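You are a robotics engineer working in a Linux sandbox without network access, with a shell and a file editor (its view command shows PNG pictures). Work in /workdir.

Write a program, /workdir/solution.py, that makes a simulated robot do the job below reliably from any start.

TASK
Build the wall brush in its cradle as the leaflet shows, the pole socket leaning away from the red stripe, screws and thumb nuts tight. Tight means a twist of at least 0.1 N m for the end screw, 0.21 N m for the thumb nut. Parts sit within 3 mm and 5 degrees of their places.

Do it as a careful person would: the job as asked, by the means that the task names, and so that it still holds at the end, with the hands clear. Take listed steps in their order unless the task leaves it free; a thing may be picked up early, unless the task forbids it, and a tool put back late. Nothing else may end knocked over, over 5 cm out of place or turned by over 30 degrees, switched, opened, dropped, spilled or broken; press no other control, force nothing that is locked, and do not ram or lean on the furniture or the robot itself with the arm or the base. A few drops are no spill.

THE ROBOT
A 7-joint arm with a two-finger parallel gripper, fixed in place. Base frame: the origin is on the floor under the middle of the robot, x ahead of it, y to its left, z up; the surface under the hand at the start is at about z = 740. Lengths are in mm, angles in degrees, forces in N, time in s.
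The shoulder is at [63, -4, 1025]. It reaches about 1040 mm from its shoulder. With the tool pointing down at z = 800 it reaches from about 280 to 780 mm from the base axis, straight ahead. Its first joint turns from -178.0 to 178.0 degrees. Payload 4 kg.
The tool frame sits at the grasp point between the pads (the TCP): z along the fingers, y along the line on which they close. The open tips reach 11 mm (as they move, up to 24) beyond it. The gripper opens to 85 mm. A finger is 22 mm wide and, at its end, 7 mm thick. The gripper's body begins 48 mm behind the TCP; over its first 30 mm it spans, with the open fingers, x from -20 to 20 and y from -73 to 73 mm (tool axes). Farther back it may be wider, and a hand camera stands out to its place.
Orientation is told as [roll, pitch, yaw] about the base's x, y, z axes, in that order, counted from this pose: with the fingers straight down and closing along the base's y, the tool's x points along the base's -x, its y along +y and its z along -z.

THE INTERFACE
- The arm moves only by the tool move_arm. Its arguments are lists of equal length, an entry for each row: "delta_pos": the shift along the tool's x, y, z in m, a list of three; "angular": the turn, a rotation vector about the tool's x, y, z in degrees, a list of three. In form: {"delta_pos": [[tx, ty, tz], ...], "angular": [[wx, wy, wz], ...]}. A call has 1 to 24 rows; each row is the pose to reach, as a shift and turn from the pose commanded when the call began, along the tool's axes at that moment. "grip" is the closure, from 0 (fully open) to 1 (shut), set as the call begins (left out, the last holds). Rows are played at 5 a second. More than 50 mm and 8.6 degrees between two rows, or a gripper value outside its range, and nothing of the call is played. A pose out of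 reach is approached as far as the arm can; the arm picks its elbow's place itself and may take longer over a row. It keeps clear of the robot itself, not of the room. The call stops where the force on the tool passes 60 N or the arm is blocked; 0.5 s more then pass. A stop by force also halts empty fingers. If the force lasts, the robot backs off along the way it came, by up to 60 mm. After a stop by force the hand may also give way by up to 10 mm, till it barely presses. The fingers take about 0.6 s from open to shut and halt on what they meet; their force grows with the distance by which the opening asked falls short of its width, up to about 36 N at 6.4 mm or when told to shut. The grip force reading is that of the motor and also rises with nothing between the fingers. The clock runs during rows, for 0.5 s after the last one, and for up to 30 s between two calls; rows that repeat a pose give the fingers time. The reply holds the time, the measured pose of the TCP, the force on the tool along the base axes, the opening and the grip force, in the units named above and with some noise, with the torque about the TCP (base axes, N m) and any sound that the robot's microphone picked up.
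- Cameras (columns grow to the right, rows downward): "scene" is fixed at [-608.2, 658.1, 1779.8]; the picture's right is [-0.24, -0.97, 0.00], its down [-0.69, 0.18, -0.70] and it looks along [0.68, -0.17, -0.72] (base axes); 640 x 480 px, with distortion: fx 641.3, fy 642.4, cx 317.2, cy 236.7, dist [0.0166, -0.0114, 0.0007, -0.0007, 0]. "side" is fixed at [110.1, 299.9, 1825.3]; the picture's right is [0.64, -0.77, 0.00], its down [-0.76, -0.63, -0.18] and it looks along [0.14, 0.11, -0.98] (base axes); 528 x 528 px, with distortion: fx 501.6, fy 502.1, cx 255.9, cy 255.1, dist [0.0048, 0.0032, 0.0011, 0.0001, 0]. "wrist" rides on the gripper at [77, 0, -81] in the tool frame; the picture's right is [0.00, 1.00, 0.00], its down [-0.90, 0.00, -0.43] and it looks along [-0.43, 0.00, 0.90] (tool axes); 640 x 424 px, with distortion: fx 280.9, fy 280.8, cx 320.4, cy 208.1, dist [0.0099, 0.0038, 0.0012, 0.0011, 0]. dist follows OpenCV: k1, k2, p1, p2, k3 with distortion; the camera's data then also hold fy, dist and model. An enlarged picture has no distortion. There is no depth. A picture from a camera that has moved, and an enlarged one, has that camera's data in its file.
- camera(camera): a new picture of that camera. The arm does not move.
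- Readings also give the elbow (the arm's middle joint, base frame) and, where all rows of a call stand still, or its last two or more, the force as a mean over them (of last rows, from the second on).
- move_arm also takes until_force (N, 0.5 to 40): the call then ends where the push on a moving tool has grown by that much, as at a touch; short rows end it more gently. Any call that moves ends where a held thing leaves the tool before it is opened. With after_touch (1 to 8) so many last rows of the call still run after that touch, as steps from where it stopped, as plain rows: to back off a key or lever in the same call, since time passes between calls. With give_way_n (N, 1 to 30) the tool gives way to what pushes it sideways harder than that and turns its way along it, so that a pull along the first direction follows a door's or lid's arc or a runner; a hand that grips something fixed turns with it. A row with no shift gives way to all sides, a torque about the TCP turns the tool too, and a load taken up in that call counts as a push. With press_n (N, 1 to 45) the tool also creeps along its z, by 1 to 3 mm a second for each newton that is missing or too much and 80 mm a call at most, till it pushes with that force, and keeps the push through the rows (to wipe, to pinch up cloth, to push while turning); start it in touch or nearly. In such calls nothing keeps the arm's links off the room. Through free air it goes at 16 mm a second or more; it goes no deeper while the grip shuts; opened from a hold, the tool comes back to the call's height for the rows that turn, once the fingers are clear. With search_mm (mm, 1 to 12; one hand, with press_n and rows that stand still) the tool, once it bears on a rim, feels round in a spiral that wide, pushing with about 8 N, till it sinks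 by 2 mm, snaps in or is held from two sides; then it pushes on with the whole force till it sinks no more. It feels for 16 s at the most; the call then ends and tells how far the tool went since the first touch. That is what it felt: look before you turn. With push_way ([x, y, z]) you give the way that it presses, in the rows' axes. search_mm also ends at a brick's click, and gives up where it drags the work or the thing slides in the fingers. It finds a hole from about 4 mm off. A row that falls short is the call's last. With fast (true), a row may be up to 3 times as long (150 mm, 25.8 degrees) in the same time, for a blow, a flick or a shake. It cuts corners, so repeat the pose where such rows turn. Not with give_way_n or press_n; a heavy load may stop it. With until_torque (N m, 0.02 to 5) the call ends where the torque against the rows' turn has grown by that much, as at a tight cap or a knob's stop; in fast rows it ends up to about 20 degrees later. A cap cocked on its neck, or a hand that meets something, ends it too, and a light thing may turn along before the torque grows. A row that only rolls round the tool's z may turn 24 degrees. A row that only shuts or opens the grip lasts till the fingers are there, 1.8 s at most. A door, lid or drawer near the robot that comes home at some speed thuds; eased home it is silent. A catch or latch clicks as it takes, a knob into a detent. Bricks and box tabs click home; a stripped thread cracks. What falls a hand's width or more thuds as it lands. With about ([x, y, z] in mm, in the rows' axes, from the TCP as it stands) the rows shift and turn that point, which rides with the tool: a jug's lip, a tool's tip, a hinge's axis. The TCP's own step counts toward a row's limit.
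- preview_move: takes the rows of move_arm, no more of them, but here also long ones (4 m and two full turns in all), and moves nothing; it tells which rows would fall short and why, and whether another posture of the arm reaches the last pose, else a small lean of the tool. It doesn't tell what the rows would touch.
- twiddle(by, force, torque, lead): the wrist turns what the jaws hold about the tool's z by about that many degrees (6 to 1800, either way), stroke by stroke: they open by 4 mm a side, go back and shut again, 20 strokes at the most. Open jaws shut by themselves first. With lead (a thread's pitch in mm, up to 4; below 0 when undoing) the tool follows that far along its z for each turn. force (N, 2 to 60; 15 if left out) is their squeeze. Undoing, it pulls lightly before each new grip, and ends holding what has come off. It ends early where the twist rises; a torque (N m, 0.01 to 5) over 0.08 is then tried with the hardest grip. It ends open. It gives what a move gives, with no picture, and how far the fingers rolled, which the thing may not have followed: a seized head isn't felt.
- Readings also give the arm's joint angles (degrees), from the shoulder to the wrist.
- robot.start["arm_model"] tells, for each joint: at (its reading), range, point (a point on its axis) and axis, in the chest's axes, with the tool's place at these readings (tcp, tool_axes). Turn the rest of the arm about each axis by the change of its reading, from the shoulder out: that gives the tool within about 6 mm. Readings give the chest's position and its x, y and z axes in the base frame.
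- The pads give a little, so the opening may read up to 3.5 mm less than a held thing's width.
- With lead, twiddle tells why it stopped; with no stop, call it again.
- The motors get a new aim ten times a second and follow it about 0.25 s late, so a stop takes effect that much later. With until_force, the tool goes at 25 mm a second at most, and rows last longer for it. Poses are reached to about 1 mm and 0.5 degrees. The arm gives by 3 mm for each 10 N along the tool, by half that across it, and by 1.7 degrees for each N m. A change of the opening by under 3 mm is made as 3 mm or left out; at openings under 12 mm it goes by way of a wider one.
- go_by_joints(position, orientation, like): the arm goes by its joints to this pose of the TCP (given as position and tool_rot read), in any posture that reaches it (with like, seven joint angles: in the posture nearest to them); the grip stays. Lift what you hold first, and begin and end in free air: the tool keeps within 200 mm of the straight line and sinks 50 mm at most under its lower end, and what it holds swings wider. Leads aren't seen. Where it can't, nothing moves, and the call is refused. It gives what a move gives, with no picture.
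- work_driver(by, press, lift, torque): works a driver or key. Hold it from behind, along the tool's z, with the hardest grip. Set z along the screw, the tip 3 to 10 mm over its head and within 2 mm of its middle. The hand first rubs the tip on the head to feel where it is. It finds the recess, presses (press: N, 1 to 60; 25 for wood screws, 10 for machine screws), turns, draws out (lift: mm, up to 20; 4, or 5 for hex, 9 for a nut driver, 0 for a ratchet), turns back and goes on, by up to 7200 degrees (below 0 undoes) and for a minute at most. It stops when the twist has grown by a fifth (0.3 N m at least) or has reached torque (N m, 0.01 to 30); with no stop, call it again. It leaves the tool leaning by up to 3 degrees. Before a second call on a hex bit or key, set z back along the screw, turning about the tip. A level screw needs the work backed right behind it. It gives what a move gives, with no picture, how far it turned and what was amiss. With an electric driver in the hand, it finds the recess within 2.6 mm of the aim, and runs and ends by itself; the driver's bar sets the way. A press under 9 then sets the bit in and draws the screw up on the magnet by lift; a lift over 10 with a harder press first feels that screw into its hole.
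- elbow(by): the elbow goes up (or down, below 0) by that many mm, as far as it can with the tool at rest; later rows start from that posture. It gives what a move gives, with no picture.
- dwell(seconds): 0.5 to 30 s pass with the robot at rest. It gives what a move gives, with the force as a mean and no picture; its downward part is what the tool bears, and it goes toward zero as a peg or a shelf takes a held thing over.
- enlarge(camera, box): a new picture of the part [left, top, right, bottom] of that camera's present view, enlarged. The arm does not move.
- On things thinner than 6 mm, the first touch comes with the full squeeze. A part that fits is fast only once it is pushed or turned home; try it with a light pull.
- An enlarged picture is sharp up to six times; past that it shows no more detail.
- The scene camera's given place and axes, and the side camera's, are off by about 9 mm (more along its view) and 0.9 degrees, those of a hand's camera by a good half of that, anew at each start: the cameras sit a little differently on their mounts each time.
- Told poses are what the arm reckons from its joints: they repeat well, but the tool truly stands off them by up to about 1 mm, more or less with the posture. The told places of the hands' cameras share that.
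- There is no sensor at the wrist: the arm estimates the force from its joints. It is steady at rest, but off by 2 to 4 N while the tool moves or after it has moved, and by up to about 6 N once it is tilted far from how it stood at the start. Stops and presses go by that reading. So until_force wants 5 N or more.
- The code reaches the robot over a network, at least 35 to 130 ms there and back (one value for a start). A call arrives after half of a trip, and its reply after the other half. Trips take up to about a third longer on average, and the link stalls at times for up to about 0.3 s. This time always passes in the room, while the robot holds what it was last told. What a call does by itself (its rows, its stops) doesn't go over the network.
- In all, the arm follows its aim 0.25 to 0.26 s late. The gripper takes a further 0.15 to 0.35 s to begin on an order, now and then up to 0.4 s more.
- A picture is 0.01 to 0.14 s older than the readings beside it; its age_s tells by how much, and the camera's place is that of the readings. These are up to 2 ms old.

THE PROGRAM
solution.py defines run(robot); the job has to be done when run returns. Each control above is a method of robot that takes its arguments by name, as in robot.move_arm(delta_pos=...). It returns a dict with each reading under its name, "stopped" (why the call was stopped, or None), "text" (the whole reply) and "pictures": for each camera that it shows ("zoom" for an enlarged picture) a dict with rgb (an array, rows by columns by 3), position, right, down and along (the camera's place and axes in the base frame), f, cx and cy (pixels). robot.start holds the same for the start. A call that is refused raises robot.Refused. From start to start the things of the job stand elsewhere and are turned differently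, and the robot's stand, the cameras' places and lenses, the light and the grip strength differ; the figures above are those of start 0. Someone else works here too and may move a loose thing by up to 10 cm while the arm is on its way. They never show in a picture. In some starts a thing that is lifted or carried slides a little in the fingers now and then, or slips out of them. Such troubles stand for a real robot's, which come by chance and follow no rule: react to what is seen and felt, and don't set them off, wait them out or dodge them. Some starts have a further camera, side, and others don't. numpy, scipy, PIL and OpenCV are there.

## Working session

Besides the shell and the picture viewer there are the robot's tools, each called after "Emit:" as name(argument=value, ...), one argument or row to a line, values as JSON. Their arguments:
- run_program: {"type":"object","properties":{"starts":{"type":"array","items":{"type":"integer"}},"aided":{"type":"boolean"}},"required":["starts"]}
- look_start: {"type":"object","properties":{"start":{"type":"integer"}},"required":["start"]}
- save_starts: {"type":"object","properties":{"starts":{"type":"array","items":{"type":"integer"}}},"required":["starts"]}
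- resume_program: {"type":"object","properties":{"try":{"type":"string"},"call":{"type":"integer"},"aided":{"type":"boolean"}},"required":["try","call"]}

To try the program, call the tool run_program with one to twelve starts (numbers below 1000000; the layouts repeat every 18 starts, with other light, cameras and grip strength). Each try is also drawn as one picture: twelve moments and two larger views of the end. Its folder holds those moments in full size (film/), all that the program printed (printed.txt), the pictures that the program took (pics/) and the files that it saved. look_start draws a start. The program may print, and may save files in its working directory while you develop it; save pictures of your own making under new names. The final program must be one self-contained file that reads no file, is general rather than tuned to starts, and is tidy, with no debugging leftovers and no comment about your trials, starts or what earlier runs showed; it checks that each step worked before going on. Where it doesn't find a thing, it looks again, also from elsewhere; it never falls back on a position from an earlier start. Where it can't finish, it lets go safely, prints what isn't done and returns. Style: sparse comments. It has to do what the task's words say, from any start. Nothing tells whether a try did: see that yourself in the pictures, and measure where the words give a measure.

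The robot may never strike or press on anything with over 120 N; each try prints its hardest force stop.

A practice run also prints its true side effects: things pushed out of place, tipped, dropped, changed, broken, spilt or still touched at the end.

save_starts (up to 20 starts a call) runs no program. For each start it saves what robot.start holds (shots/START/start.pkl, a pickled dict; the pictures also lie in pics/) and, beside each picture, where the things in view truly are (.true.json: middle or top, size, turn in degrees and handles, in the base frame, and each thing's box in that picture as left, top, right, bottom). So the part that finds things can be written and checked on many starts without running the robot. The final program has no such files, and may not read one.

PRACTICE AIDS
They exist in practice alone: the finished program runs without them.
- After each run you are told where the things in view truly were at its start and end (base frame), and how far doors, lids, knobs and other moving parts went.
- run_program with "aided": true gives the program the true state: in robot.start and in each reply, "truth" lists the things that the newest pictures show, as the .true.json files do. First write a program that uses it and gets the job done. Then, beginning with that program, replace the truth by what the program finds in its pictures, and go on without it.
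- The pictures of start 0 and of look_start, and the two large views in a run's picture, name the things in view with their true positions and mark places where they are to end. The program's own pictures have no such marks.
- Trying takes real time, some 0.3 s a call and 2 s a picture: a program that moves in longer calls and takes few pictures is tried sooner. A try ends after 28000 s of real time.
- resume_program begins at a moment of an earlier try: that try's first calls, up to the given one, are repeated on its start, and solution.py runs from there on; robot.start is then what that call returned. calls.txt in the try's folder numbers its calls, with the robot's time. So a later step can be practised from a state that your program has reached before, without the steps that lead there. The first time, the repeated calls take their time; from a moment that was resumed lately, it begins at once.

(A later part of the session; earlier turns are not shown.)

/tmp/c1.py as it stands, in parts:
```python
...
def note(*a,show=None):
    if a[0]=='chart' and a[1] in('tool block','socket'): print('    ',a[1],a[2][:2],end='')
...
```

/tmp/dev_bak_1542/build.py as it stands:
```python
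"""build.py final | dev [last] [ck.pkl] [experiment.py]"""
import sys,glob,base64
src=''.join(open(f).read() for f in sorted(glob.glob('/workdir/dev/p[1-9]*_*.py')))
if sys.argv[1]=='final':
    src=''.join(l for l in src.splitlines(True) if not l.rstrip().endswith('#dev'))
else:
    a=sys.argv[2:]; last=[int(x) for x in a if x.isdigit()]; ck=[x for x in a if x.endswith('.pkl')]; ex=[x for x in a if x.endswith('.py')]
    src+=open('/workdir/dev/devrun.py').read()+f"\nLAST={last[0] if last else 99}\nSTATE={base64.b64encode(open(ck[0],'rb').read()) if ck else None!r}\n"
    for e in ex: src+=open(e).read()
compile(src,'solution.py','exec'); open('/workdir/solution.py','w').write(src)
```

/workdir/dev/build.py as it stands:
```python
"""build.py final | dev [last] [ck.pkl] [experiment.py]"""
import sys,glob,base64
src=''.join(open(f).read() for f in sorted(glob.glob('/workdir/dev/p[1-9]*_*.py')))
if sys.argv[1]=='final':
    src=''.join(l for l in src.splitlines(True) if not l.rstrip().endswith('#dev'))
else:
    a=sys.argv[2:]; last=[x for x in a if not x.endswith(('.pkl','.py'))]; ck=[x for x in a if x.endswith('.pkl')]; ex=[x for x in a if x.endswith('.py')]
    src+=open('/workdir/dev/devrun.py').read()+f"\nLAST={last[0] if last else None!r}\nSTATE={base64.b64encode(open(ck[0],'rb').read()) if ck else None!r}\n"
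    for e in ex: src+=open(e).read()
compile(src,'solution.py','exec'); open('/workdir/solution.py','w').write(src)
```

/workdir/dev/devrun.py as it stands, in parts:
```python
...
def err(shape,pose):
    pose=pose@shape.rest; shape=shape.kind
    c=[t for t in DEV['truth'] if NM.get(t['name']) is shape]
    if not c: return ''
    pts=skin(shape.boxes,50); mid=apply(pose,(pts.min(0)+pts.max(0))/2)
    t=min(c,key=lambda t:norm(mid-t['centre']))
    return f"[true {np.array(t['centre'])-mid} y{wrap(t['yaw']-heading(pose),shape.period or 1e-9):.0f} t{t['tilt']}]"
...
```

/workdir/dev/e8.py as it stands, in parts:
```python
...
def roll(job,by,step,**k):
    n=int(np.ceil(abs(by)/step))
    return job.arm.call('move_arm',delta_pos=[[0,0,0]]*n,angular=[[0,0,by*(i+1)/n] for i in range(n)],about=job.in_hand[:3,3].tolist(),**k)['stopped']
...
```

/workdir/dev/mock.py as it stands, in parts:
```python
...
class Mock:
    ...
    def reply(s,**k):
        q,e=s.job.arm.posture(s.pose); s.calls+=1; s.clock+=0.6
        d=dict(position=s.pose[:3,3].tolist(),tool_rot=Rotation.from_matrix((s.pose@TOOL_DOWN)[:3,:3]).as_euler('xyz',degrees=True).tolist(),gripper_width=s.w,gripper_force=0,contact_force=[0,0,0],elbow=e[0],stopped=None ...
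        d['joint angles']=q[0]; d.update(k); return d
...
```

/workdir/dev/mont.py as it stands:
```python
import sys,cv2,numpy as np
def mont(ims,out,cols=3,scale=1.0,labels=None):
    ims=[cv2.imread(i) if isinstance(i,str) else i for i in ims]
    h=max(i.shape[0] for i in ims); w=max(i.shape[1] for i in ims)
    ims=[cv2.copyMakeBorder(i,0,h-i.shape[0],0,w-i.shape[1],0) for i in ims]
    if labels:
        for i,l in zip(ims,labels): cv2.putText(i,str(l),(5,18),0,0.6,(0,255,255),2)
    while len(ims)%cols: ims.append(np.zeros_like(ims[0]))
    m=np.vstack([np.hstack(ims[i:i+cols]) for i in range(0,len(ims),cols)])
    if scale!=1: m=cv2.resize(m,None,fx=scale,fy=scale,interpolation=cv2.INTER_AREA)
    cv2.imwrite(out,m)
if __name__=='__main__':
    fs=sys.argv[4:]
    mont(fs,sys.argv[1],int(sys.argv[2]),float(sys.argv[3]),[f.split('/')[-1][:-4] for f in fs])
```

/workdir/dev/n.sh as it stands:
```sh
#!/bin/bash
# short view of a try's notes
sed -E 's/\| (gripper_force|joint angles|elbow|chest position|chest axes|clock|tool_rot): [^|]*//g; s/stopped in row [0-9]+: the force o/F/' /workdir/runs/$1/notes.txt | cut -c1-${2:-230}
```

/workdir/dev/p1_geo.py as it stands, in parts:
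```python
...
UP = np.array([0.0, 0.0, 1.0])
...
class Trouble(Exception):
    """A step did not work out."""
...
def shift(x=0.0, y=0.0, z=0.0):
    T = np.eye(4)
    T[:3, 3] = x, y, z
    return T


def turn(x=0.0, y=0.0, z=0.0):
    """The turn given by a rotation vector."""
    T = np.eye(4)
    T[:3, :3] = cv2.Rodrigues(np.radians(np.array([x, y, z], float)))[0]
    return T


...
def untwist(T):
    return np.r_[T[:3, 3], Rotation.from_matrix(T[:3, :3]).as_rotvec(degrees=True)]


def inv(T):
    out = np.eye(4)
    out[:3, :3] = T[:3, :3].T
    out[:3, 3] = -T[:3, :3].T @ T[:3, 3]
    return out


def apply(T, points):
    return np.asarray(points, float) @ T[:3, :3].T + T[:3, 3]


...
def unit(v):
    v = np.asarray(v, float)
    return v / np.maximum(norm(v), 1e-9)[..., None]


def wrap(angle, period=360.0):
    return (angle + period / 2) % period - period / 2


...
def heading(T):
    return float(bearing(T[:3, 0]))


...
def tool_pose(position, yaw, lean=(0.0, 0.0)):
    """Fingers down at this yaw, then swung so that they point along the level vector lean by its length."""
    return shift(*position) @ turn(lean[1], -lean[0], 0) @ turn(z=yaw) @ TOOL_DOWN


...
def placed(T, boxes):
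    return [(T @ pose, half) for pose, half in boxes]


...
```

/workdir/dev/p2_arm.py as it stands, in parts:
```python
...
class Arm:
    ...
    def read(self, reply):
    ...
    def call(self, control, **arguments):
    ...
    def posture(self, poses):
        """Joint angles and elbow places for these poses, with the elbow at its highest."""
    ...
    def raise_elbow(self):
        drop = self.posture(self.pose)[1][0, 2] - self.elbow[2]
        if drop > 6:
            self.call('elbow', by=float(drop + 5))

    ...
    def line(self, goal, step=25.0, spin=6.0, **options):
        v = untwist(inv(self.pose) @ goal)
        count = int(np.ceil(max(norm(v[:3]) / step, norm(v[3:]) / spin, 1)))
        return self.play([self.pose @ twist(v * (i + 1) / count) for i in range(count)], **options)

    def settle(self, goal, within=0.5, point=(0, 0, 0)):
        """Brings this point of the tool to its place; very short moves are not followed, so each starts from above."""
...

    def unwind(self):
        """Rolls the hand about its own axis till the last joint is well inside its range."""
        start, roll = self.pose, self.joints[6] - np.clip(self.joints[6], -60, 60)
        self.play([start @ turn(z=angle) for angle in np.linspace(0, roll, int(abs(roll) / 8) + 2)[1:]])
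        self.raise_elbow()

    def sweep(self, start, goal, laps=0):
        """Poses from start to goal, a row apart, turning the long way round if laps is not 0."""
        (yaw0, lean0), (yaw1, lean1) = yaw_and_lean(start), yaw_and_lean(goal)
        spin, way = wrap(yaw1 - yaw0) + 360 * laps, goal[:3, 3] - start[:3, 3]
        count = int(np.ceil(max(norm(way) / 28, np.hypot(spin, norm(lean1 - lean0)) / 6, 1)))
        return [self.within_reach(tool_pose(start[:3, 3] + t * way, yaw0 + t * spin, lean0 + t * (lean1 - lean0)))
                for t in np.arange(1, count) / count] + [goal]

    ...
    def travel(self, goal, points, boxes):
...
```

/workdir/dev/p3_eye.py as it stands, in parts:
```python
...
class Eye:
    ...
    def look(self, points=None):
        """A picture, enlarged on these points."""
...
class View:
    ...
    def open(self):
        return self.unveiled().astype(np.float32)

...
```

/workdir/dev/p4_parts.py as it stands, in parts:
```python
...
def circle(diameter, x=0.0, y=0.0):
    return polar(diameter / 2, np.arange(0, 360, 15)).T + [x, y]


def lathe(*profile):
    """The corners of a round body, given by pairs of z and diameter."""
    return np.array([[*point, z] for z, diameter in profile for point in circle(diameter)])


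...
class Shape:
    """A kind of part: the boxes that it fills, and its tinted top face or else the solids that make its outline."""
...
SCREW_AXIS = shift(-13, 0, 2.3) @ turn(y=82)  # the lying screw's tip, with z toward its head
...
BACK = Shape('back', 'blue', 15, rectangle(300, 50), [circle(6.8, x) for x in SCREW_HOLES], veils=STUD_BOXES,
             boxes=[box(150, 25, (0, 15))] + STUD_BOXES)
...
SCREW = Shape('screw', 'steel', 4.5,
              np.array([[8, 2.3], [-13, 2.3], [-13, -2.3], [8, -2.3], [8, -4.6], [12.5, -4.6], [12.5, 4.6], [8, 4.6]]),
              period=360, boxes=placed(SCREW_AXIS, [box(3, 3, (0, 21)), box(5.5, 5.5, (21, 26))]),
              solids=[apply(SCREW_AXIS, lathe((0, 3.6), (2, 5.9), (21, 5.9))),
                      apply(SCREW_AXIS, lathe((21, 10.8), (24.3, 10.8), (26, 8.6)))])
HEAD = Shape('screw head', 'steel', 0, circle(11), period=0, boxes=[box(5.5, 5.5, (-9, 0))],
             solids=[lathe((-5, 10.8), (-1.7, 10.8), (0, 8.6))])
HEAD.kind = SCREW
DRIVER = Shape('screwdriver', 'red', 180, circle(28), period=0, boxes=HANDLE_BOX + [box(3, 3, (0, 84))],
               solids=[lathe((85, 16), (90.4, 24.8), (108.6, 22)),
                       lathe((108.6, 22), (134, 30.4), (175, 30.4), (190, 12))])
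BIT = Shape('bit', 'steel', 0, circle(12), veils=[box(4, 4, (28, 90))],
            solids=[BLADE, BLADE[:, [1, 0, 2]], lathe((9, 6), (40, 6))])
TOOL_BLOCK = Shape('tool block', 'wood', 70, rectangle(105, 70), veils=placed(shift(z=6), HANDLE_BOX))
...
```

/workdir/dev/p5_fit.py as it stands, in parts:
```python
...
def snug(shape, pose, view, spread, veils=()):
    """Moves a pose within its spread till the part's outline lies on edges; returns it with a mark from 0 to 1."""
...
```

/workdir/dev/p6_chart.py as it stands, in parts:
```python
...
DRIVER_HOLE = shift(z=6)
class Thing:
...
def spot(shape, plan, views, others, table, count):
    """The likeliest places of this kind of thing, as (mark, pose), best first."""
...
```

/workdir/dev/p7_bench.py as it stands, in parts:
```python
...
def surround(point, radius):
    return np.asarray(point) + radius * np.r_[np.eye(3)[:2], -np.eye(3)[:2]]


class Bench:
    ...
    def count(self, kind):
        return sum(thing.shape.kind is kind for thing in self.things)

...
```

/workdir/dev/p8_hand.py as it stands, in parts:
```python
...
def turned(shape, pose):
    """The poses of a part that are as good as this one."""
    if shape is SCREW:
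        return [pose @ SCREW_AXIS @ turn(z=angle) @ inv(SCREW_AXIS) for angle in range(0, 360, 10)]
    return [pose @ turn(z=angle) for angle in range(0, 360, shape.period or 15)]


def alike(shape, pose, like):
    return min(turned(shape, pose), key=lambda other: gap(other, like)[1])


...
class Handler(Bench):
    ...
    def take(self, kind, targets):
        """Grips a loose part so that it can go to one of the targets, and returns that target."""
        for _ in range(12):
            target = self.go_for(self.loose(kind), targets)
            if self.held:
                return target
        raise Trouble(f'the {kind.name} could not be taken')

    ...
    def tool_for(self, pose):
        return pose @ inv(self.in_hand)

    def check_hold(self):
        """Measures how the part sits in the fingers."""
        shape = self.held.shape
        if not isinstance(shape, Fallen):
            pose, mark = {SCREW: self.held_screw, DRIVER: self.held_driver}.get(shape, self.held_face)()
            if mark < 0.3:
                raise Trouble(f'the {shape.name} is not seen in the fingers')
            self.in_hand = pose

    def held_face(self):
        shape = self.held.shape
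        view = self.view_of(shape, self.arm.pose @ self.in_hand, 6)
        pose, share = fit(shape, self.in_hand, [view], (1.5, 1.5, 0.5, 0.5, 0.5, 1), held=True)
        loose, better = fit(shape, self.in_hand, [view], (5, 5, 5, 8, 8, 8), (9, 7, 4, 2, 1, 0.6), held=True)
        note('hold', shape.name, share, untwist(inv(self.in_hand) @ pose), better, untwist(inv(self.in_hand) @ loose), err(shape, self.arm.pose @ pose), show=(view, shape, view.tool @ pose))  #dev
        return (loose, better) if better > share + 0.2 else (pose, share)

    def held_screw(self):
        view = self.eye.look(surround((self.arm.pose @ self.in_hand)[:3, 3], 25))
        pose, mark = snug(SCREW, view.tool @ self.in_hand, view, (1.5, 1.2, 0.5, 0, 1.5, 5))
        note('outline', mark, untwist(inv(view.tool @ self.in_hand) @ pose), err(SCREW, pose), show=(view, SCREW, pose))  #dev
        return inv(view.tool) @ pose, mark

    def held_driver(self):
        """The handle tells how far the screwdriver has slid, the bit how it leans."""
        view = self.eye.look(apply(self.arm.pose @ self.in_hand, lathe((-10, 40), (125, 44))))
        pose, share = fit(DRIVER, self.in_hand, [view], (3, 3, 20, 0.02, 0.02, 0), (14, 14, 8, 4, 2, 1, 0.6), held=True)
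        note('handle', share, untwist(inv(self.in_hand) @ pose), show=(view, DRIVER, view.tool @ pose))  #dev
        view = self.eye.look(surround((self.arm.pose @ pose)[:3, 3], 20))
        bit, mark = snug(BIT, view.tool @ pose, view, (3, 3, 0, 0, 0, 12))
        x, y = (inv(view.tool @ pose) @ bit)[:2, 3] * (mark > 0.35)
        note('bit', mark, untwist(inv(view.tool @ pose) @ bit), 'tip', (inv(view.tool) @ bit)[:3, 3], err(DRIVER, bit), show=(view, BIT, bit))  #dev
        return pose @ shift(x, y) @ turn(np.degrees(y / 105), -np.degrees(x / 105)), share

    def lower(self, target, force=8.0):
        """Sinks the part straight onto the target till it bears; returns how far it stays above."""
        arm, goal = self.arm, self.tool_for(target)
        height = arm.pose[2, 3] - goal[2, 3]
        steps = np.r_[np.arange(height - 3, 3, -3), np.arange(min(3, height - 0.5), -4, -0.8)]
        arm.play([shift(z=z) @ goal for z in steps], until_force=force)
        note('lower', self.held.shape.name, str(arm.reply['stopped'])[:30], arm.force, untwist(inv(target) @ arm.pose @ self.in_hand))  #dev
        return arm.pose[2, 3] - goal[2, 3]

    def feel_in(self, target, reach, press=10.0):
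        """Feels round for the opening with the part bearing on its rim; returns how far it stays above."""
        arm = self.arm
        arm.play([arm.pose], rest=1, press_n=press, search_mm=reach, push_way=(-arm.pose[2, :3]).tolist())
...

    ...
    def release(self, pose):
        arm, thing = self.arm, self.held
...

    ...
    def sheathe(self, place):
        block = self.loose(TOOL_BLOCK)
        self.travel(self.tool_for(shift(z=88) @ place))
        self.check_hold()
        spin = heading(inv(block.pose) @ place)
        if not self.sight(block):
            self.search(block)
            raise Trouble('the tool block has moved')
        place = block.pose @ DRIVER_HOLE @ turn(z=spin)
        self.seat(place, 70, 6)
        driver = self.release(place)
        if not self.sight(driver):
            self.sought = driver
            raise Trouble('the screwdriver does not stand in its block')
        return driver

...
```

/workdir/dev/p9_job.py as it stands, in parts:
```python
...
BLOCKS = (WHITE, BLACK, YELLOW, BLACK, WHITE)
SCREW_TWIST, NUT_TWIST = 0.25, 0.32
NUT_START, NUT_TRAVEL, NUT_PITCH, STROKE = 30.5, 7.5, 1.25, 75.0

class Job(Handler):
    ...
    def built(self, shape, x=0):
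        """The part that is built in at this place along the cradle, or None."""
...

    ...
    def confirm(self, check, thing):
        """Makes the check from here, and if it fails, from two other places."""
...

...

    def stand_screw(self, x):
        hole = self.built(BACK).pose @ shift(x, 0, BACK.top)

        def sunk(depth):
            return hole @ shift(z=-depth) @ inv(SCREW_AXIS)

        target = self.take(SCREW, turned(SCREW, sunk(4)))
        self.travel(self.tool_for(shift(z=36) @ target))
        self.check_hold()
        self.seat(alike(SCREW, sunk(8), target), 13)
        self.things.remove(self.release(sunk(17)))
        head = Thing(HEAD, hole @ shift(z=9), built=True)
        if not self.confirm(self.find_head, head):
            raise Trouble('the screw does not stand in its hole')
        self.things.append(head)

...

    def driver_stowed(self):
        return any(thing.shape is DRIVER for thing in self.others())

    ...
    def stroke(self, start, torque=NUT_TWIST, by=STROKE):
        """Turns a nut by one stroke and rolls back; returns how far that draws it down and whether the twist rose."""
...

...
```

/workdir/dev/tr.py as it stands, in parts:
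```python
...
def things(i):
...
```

View /tmp/m.png

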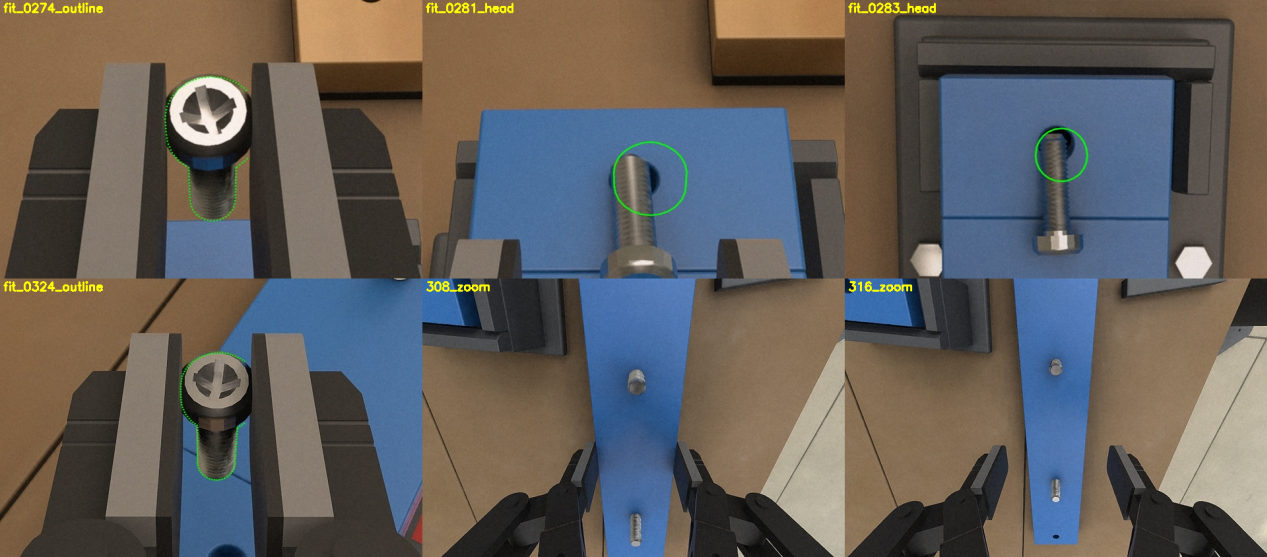

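```bash
cd /workdir; cp -r dev /tmp/dev_bak_023; python3 - <<'EOF'
import re
def sub(f,a,b):
    s=open(f).read(); assert s.count(a)==1,(f,a,s.count(a)); open(f,'w').write(s.replace(a,b))
def between(f,a,b,new):
    s=open(f).read(); i=s.index(a); j=s.index(b,i); open(f,'w').write(s[:i]+new+s[j:])
open('/tmp/ed.py','w').write('''
def sub(f,a,b):
    f='/workdir/dev/'+f; s=open(f).read(); assert s.count(a)==1,(f,a,s.count(a)); open(f,'w').write(s.replace(a,b))
def between(f,a,b,new):
    f='/workdir/dev/'+f; s=open(f).read(); assert s.count(a)==1,(f,a,s.count(a)); i=s.index(a); j=s.index(b,i); open(f,'w').write(s[:i]+new+s[j:])
''')
exec(open('/tmp/ed.py').read())
between('p2_arm.py','    def unwind(self):','    def sweep(','''    def roll(self, by, step, about, **options):
        """Turns the hand about its z through this point of the tool; returns why it stopped, or None."""
        angles = np.linspace(0, by, int(np.ceil(abs(by) / step)) + 1)[1:]
        return self.call('move_arm', delta_pos=[[0, 0, 0] for _ in angles], about=about.tolist(),
                         angular=[[0, 0, float(angle)] for angle in angles], **options)['stopped']

''')
sub('p4_parts.py',"HEAD.kind = SCREW\n","HEAD.kind = SCREW\nHOLE = Shape('screw hole', 'blue', 0, circle(11), period=0, solids=[lathe((0, 6.8))])\n")
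between('p8_hand.py','    def check_hold(self):','    def held_face(self):','''    def check_hold(self):
        """Measures how the part sits in the fingers."""
        shape = self.held.shape
        if shape is not DRIVER and not isinstance(shape, Fallen):
            pose, mark = self.held_screw() if shape is SCREW else self.held_face()
            if mark < 0.3:
                raise Trouble(f'the {shape.name} is not seen in the fingers')
            self.in_hand = pose

''')
between('p8_hand.py','    def held_driver(self):','    def lower(','''    def gauge_driver(self, spot):
        """Touches a flat spot with the bit to learn how far it reaches, then looks how it leans."""
        arm = self.arm
        touching = shift(*spot - (arm.pose @ self.in_hand)[:3, 3]) @ arm.pose
        arm.line(shift(z=32) @ touching)
        if not arm.line(shift(z=-14) @ touching, step=2, until_force=8):
            raise Trouble('the bit touched nothing')
        self.in_hand[2, 3] += (arm.pose @ self.in_hand)[2, 3] - spot[2]
        arm.line(shift(z=24) @ arm.pose)
        view = self.eye.look(surround((arm.pose @ self.in_hand)[:3, 3], 20))
        bit, mark = snug(BIT, view.tool @ self.in_hand, view, (3, 3, 0, 0, 0, 12))
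        x, y = (inv(view.tool @ self.in_hand) @ bit)[:2, 3] * (mark > 0.35)
        note('bit', mark, untwist(inv(view.tool @ self.in_hand) @ bit), 'tip', (inv(view.tool) @ bit)[:3, 3], err(DRIVER, bit), show=(view, BIT, bit))  #dev
        self.in_hand = self.in_hand @ shift(x, y) @ turn(*np.degrees(np.array([y, -x]) / self.in_hand[2, 3]))

''')
sub('p8_hand.py','''        self.travel(self.tool_for(shift(z=88) @ place))
        self.check_hold()
''','''        self.travel(self.tool_for(shift(z=96) @ place))
''')
sub('p8_hand.py','''        place = block.pose @ DRIVER_HOLE @ turn(z=spin)
''','''        self.gauge_driver(apply(block.pose, [20, 0, TOOL_BLOCK.top]))
        place = block.pose @ DRIVER_HOLE @ turn(z=spin)
''')
sub('p9_job.py',"SCREW_TWIST, NUT_TWIST = 0.25, 0.32\n","SCREW_TWIST, NUT_TWIST = 0.26, 0.32\nRECESS, PRESS = 3.5, 12\n")
between('p9_job.py','    def stand_screw(self, x):','    def driver_stowed(self):','''    def find_hole(self, hole):
        """Where the hole shows between the fingers that hold a screw over it."""
        view = self.eye.look(surround(hole[:3, 3], 16))
        seen, mark = snug(HOLE, hole, view, (3.5, 3.5, 0, 0, 0, 0), placed(view.tool @ self.in_hand, SCREW.boxes))
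        note('hole', mark, untwist(inv(hole) @ seen)[:2], 'ahead', (seen - hole)[:3, 3] @ unit(view.tool[:3, 2] * [1, 1, 0]), show=(view, HOLE, seen))  #dev
        return seen if mark > 0.45 else hole

    def stand_screw(self, x):
        arm, hole = self.arm, self.built(BACK).pose @ shift(x, 0, BACK.top)
        target = self.take(SCREW, turned(SCREW, hole @ shift(z=-4) @ inv(SCREW_AXIS)))
        self.travel(self.tool_for(shift(z=36) @ target))
        self.check_hold()
        for ahead in (0, -1.7, 1.7, -3.2, 3.2, 0):
            arm.line(self.tool_for(shift(z=15) @ target), step=8)
            self.check_hold()
            aim = shift(*ahead * unit(arm.pose[:3, 2] * [1, 1, 0])) @ self.find_hole(hole)
            place = alike(SCREW, aim @ shift(z=-8) @ inv(SCREW_AXIS), target)
            arm.settle(self.tool_for(shift(z=13) @ place), 0.5, (self.in_hand @ SCREW_AXIS)[:3, 3])
            if self.lower(place) < 1.8:
                break
        else:
            if self.feel_in(place, 4) > 1.8:
                raise Trouble('the screw did not go into its hole')
        self.things.remove(self.release(place))
        if not self.confirm(self.find_head, Thing(HEAD, aim @ shift(z=9))):
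            raise Trouble('the screw does not stand in its hole')
        self.things.append(Thing(HEAD, hole @ shift(z=9), built=True))

    def poised(self, point):
        """The tool straight down with the bit's tip at the point and the last joint wound back for a stroke."""
        poses = [tool_pose(point, yaw) @ shift(*-self.in_hand[:3, 3]) for yaw in range(0, 360, 10)]
        return poses[np.abs(self.arm.posture(poses)[0][:, 6] - 130).argmin()]

    def turn_screw(self, start):
        """One stroke of the screwdriver from this pose; returns the height of the tip and the twist at its end."""
        arm, tip, twisted = self.arm, self.in_hand[:3, 3], 0.0
        arm.settle(start, 0.5, tip)
        arm.line(shift(z=-9) @ start, step=1.2, until_force=6)
        if arm.roll(270, 11.3, tip, press_n=PRESS, until_torque=SCREW_TWIST):
            arm.roll(24, 3, tip, press_n=PRESS)
            twisted = arm.reply['moment'][2]
        height, turn_made = (arm.pose @ self.in_hand)[2, 3], wrap(heading(inv(start) @ arm.pose) - 150) + 150
        arm.line(shift(z=20) @ arm.pose, step=10)
        arm.roll(-max(turn_made, 1), 23, tip)
        arm.raise_elbow()
        return height, twisted

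    def drive_screw(self, x):
        back, head = self.built(BACK), self.built(HEAD, x)
        if not self.held:
            self.take(DRIVER, turned(DRIVER, shift(z=20) @ head.pose))
        self.travel(self.poised(head.place + 32 * UP))
        self.gauge_driver(apply(back.pose, [x - 18 * np.sign(x), 0, BACK.top]))
        self.arm.line(self.poised(head.place + 16 * UP))
        if not self.confirm(self.find_head, head):
            self.things.remove(head)
            raise Trouble('the screw is not in its hole')
        self.travel(self.poised(head.place + 16 * UP))
        level, aims = back.place[2] + BACK.top, [(0, 0), *circle(2.8)[::4]]
        for _ in range(16):
            height, twisted = self.turn_screw(self.poised(head.place + [*aims[0], 2]))
            engaged = height < head.place[2] - 2.3
            note('stroke', height - level, twisted, engaged, self.arm.joints)  #dev
            head.pose[2, 3] = np.clip(height + (RECESS if engaged else 0.3), level + 4, level + 9)
            if twisted > SCREW_TWIST:
                if height > level + 3:
                    break
                return self.tight.add(x)
            if not engaged:
                aims.append(aims.pop(0))
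        raise Trouble('the screw did not come tight')

''')
EOF
grep -n "unwind\|held_driver" dev/p*.py; ls runs/023_start54/ck*; ls runs/023_start39/fit_*sight* | tail -8 | head -3; python3 dev/mont.py /tmp/m.png 2 0.7 runs/023_start39/fit_0336_sight.jpg runs/023_start39/fit_0297_head.jpg
```

```text
runs/023_start54/ck_0006_1.pkl
runs/023_start54/ck_0045_2.pkl
runs/023_start54/ck_0065_3.pkl
runs/023_start54/ck_0088_4.pkl
runs/023_start54/ck_0116_5.pkl
runs/023_start54/ck_0139_6.pkl
runs/023_start54/ck_0166_7.pkl
runs/023_start54/ck_0194_8.pkl
runs/023_start54/ck_0217_9.pkl
runs/023_start54/ck_0239_10.pkl
runs/023_start54/ck_0286_11.pkl
runs/023_start54/ck_0367_12.pkl
runs/023_start54/ck_0370_13.pkl
runs/023_start54/ck_0373_14.pkl
runs/023_start54/ck_0376_15.pkl
runs/023_start54/ck_0379_16.pkl
runs/023_start39/fit_0336_sight.jpg
runs/023_start39/fit_0344_sight.jpg
runs/023_start39/fit_0348_sight.jpg
```

View /tmp/m.png

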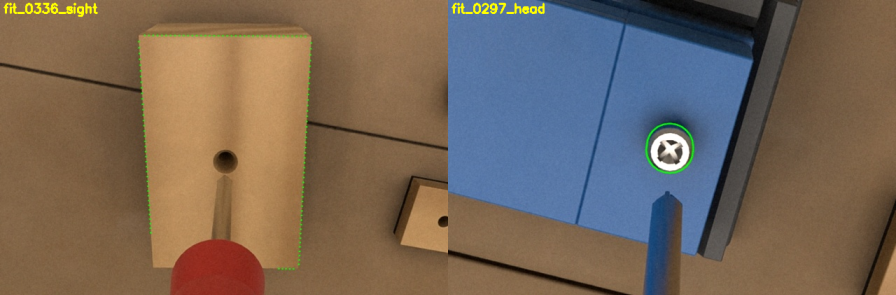

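```bash
cd /workdir; sed -i 's/x - 18 \* np.sign(x)/x - 23 * np.sign(x)/' dev/p9_job.py; python3 dev/build.py dev "putting the screwdriver back" runs/023_start54/ck_0217_9.pkl; cat /tmp/c1.py; dev/n.sh 023_start45 200 | head -30
```

```text
exec(open('/workdir/dev/off.py').read())
import sys,re
def note(*a,show=None):
    if a[0]=='chart' and a[1] in('tool block','socket'): print('    ',a[1],a[2][:2],end='')
def err(*a): return ''
for d in sys.argv[1:]:
    ck=[c for c in cks(d) if offline.__name__ and pickle.load(open(c,'rb'))['things']][0]
    job=offline(ck); S=shots(d,job); old=job.eye.error.copy(); oldc=job.cradle.pose.copy()
    n,k=[(int(l.split()[0]),int(l.split()[-1])) for l in open(f'/workdir/runs/{d}/notes.txt') if ' calibrated' in l][0]
    ns=[m for m in S.files if m<=n]; cal=[S[m] for m in ns[-k:]]; sur=[S[m] for m in ns[-k-7:-k]]
    job.eye.error=np.eye(4); arm=job.arm
    plan=Plan(shift(*arm.shoulder[:2],740)@turn(z=job.middle-90)@shift(y=560),(600,380),3)
    c0=find_cradle(plan,sur); c,share=calibrate(job.eye,cal,c0)
    print(d,round(share,2),untwist(inv(c)@c0)[[0,1,5]],'change',untwist(inv(old)@job.eye.error),untwist(inv(oldc)@c)[[0,1,5]],end='')
    job.cradle.pose=c; so=[t.pose for t in job.things if t.shape is SOCKET][0]; job.chart(sur,first=True)
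    print('  flip',round(gap(so,job.loose(SOCKET).pose)[1]))
38 calibrated [-0.5 -3.1 -5.  -1.  -0.7 -0.2] [431.4 435.7 740.    0.    0.  -44.8] 0.77 8
38 chart tool block [0.4, 0.32, 0.21, 0.2] 
38 chart back [0.83, 0.58, 0.57] [true [ 4.7  3.2 -9.4] y-1 t0]
38 chart frame [0.64, 0.42, 0.41, 0.35] [true [  3.2   0.7 -11. ] y0 t1]
38 chart socket [0.54, 0.33, 0.32, 0.23] [true [0.6 0.  0.3] y-1 t0]
38 chart yellow block [0.57, 0.23, 0.16, 0.13] [true [ 2.   0.3 -0. ] y-0 t0]
38 chart white block [0.6, 0.57, 0.42, 0.33, 0.26] [true [-0.1  1.2 -0. ] y0 t0] [true [ 1.9  4.5 -0. ] y0 t0]
38 chart frame rest [0.58, 0.33, 0.25] [true [4.3 2.1 0. ] y0 t0]
38 chart black block [0.67, 0.63, 0.39, 0.25, 0.23] [true [ 1.2  5.  -0. ] y-0 t0] [true [ 0.6  0.7 -0. ] y0 t0]
38 chart screw block [0.64, 0.45, 0.37, 0.29] [true [ 3.6  0.9 -0. ] y0 t0]
38 chart thumb nut [0.51, 0.49, 0.21, 0.12, 0.11] [true [4.9 0.9 0.5] y-0 t0] [true [4.9 2.2 0.5] y-0 t0]
38 chart screw [0.5, 0.23, 0.22, 0.22, 0.21] [true [ 1.9  0.8 -1.3] y121 t82] [true [ 5.3  4.8 -1.3] y179 t82]
38 == done finding the cradle 54.20 20
38 plan frame (0, 16, array([ 0. ,  0. , 22.9,  0. ,  0. ,  0. ]))
47 sight frame 0.97 [-1.5  0.3 -4.1 -2.3 -0.5  0. ] [true [ 4.8 -0.1 -7. ] y0 t1]
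50 pick frame 49.90 36.90 [-0.5  0.4  2. ] [ 0.2 -0.3 -0.1  0.2  0.1  0.2]
52 hold frame 0.96 [-0.3  0.8  0.1  0.1  0.1  0.1] 0.96 [-0.3  0.9  0.1  0.5  0.1  0.1] [true [ 5.3 -0.9 -6.5] y0 t1]
55 hold frame 0.96 [-0.  -0.   0.1  0.1  0.1  0. ] 0.96 [-0.   0.   0.1  0.6  0.1  0. ] [true [ 3.9 -4.5 -6.6] y0 t1]
61 lower frame Fn [-0.6  1.7  0.5] [-0.4  1.   9.6  0.1  0.3 -0.2]
62 stopped stopped in row 2: it sank and bears again, or is held from two sides; the commanded pose is now the measured one
62 feel clock: 116.8 | position: [430.7, 438.8, 809.2] | the tool went since the first touch: [-0.6, 1.9, -2.8] | stopped in row 2: it sank and bears again, or is held from two sides; the commanded po
64 hold frame 0.96 [ 0.1 -0.   0.4 -0.  -1.  -0.2] 0.99 [ 0.1 -0.   0.4  0.1 -1.1 -0.2] [true [ 3.3 -4.  -6.8] y-0 t0]
67 lower frame Fn [-0.1  1.9  1.6] [-1.5  1.4  6.7 -0.2  0.5 -0.2]
68 feel clock: 139.8 | position: [430.6, 438.3, 808.6] | joints allow a turn about the tool's z of: [300.0, -130.0] | the tool went since the first touch: [-0.6, 1.6, -0.6] 
70 hold frame 0.97 [ 0.3  0.1  0.6 -0.  -0.7  0.8] 0.97 [ 0.3  0.1  0.6 -0.1 -0.7  0.8] [true [ 3.4 -3.7 -6.9] y-0 t0]
70 TROUBLE the frame the frame did not go home 
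77 stopped Fn the tool passed its limit at 60 N (the readings are from after the stop); the commanded pose is now the measured one
77 TROUBLE recovering the hand met something on its way 
79 stopped Fn the tool passed its limit at 65 N (the readings are from after the stop); the commanded pose is now the measured one
79 TROUBLE recovering the hand met something on its way 
```

Emit:
resume_program(
  try="023_start54",
  call=217,
  aided=true,
)

```text
start 54: the program ran to its end; ended at 3184 s after 1588 calls; force stops 0; side effects: none; picture: runs/028_start54/film.png
truly, at the start (base frame, mm): brush frame middle [269.0, 416.0, 756.0], turned -97.0 degrees; vinyl bristle block middle [109.0, 766.0, 764.0], turned -71.0 degrees; concrete bristle block middle [152.0, 620.0, 764.0], turned 30.0 degrees; grout bristle block middle [74.0, 546.0, 764.0], turned -140.0 degrees; concrete bristle block middle [70.0, 640.0, 764.0], turned -22.0 degrees; vinyl bristle block middle [269.0, 762.0, 764.0], turned -131.0 degrees; brush back middle [448.0, 543.0, 758.0], turned -29.0 degrees; pole socket middle [657.0, 241.0, 788.0], turned 66.0 degrees; end screw middle [378.0, 308.0, 744.0], turned 86.0 degrees; thumb nut middle [424.0, 222.0, 749.0], turned -158.0 degrees; end screw middle [504.0, 199.0, 744.0], turned -138.0 degrees; thumb nut middle [402.0, 162.0, 749.0], turned 50.0 degrees
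truly, at the end (base frame, mm): brush frame middle [329.0, 471.0, 786.0], turned -45.0 degrees; vinyl bristle block middle [397.0, 402.0, 778.0], turned 135.0 degrees; concrete bristle block middle [295.0, 505.0, 778.0], turned -45.0 degrees; grout bristle block middle [329.0, 471.0, 778.0], turned 135.0 degrees; concrete bristle block middle [363.0, 436.0, 778.0], turned -45.0 degrees; vinyl bristle block middle [262.0, 539.0, 778.0], turned 135.0 degrees; brush back middle [328.0, 470.0, 810.0], turned -45.0 degrees; pole socket middle [657.0, 241.0, 788.0], turned 66.0 degrees; end screw middle [233.0, 567.0, 801.0], turned -14.0 degrees; thumb nut middle [424.0, 222.0, 749.0], turned -158.0 degrees; end screw middle [425.0, 374.0, 803.0], turned 140.0 degrees; thumb nut middle [402.0, 162.0, 749.0], turned 50.0 degrees
the screw at 136 mm: the screw is not seen in the fingers
tightening the screw at -136 mm: the screw did not come tight
recovering: the screwdriver did not go home
recovering: the screwdriver did not go home
recovering: the bit touched nothing
recovering: the bit touched nothing
tightening the screw at -136 mm: the fallen screwdriver cannot be reached
tightening the screw at -136 mm: the arm did not get to its goal
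tightening the screw at -136 mm: the screwdriver cannot be reached
tightening the screw at -136 mm: the screwdriver cannot be reached
tightening the screw at -136 mm: the screwdriver cannot be reached
Not done: tightening the screw at -136 mm
```

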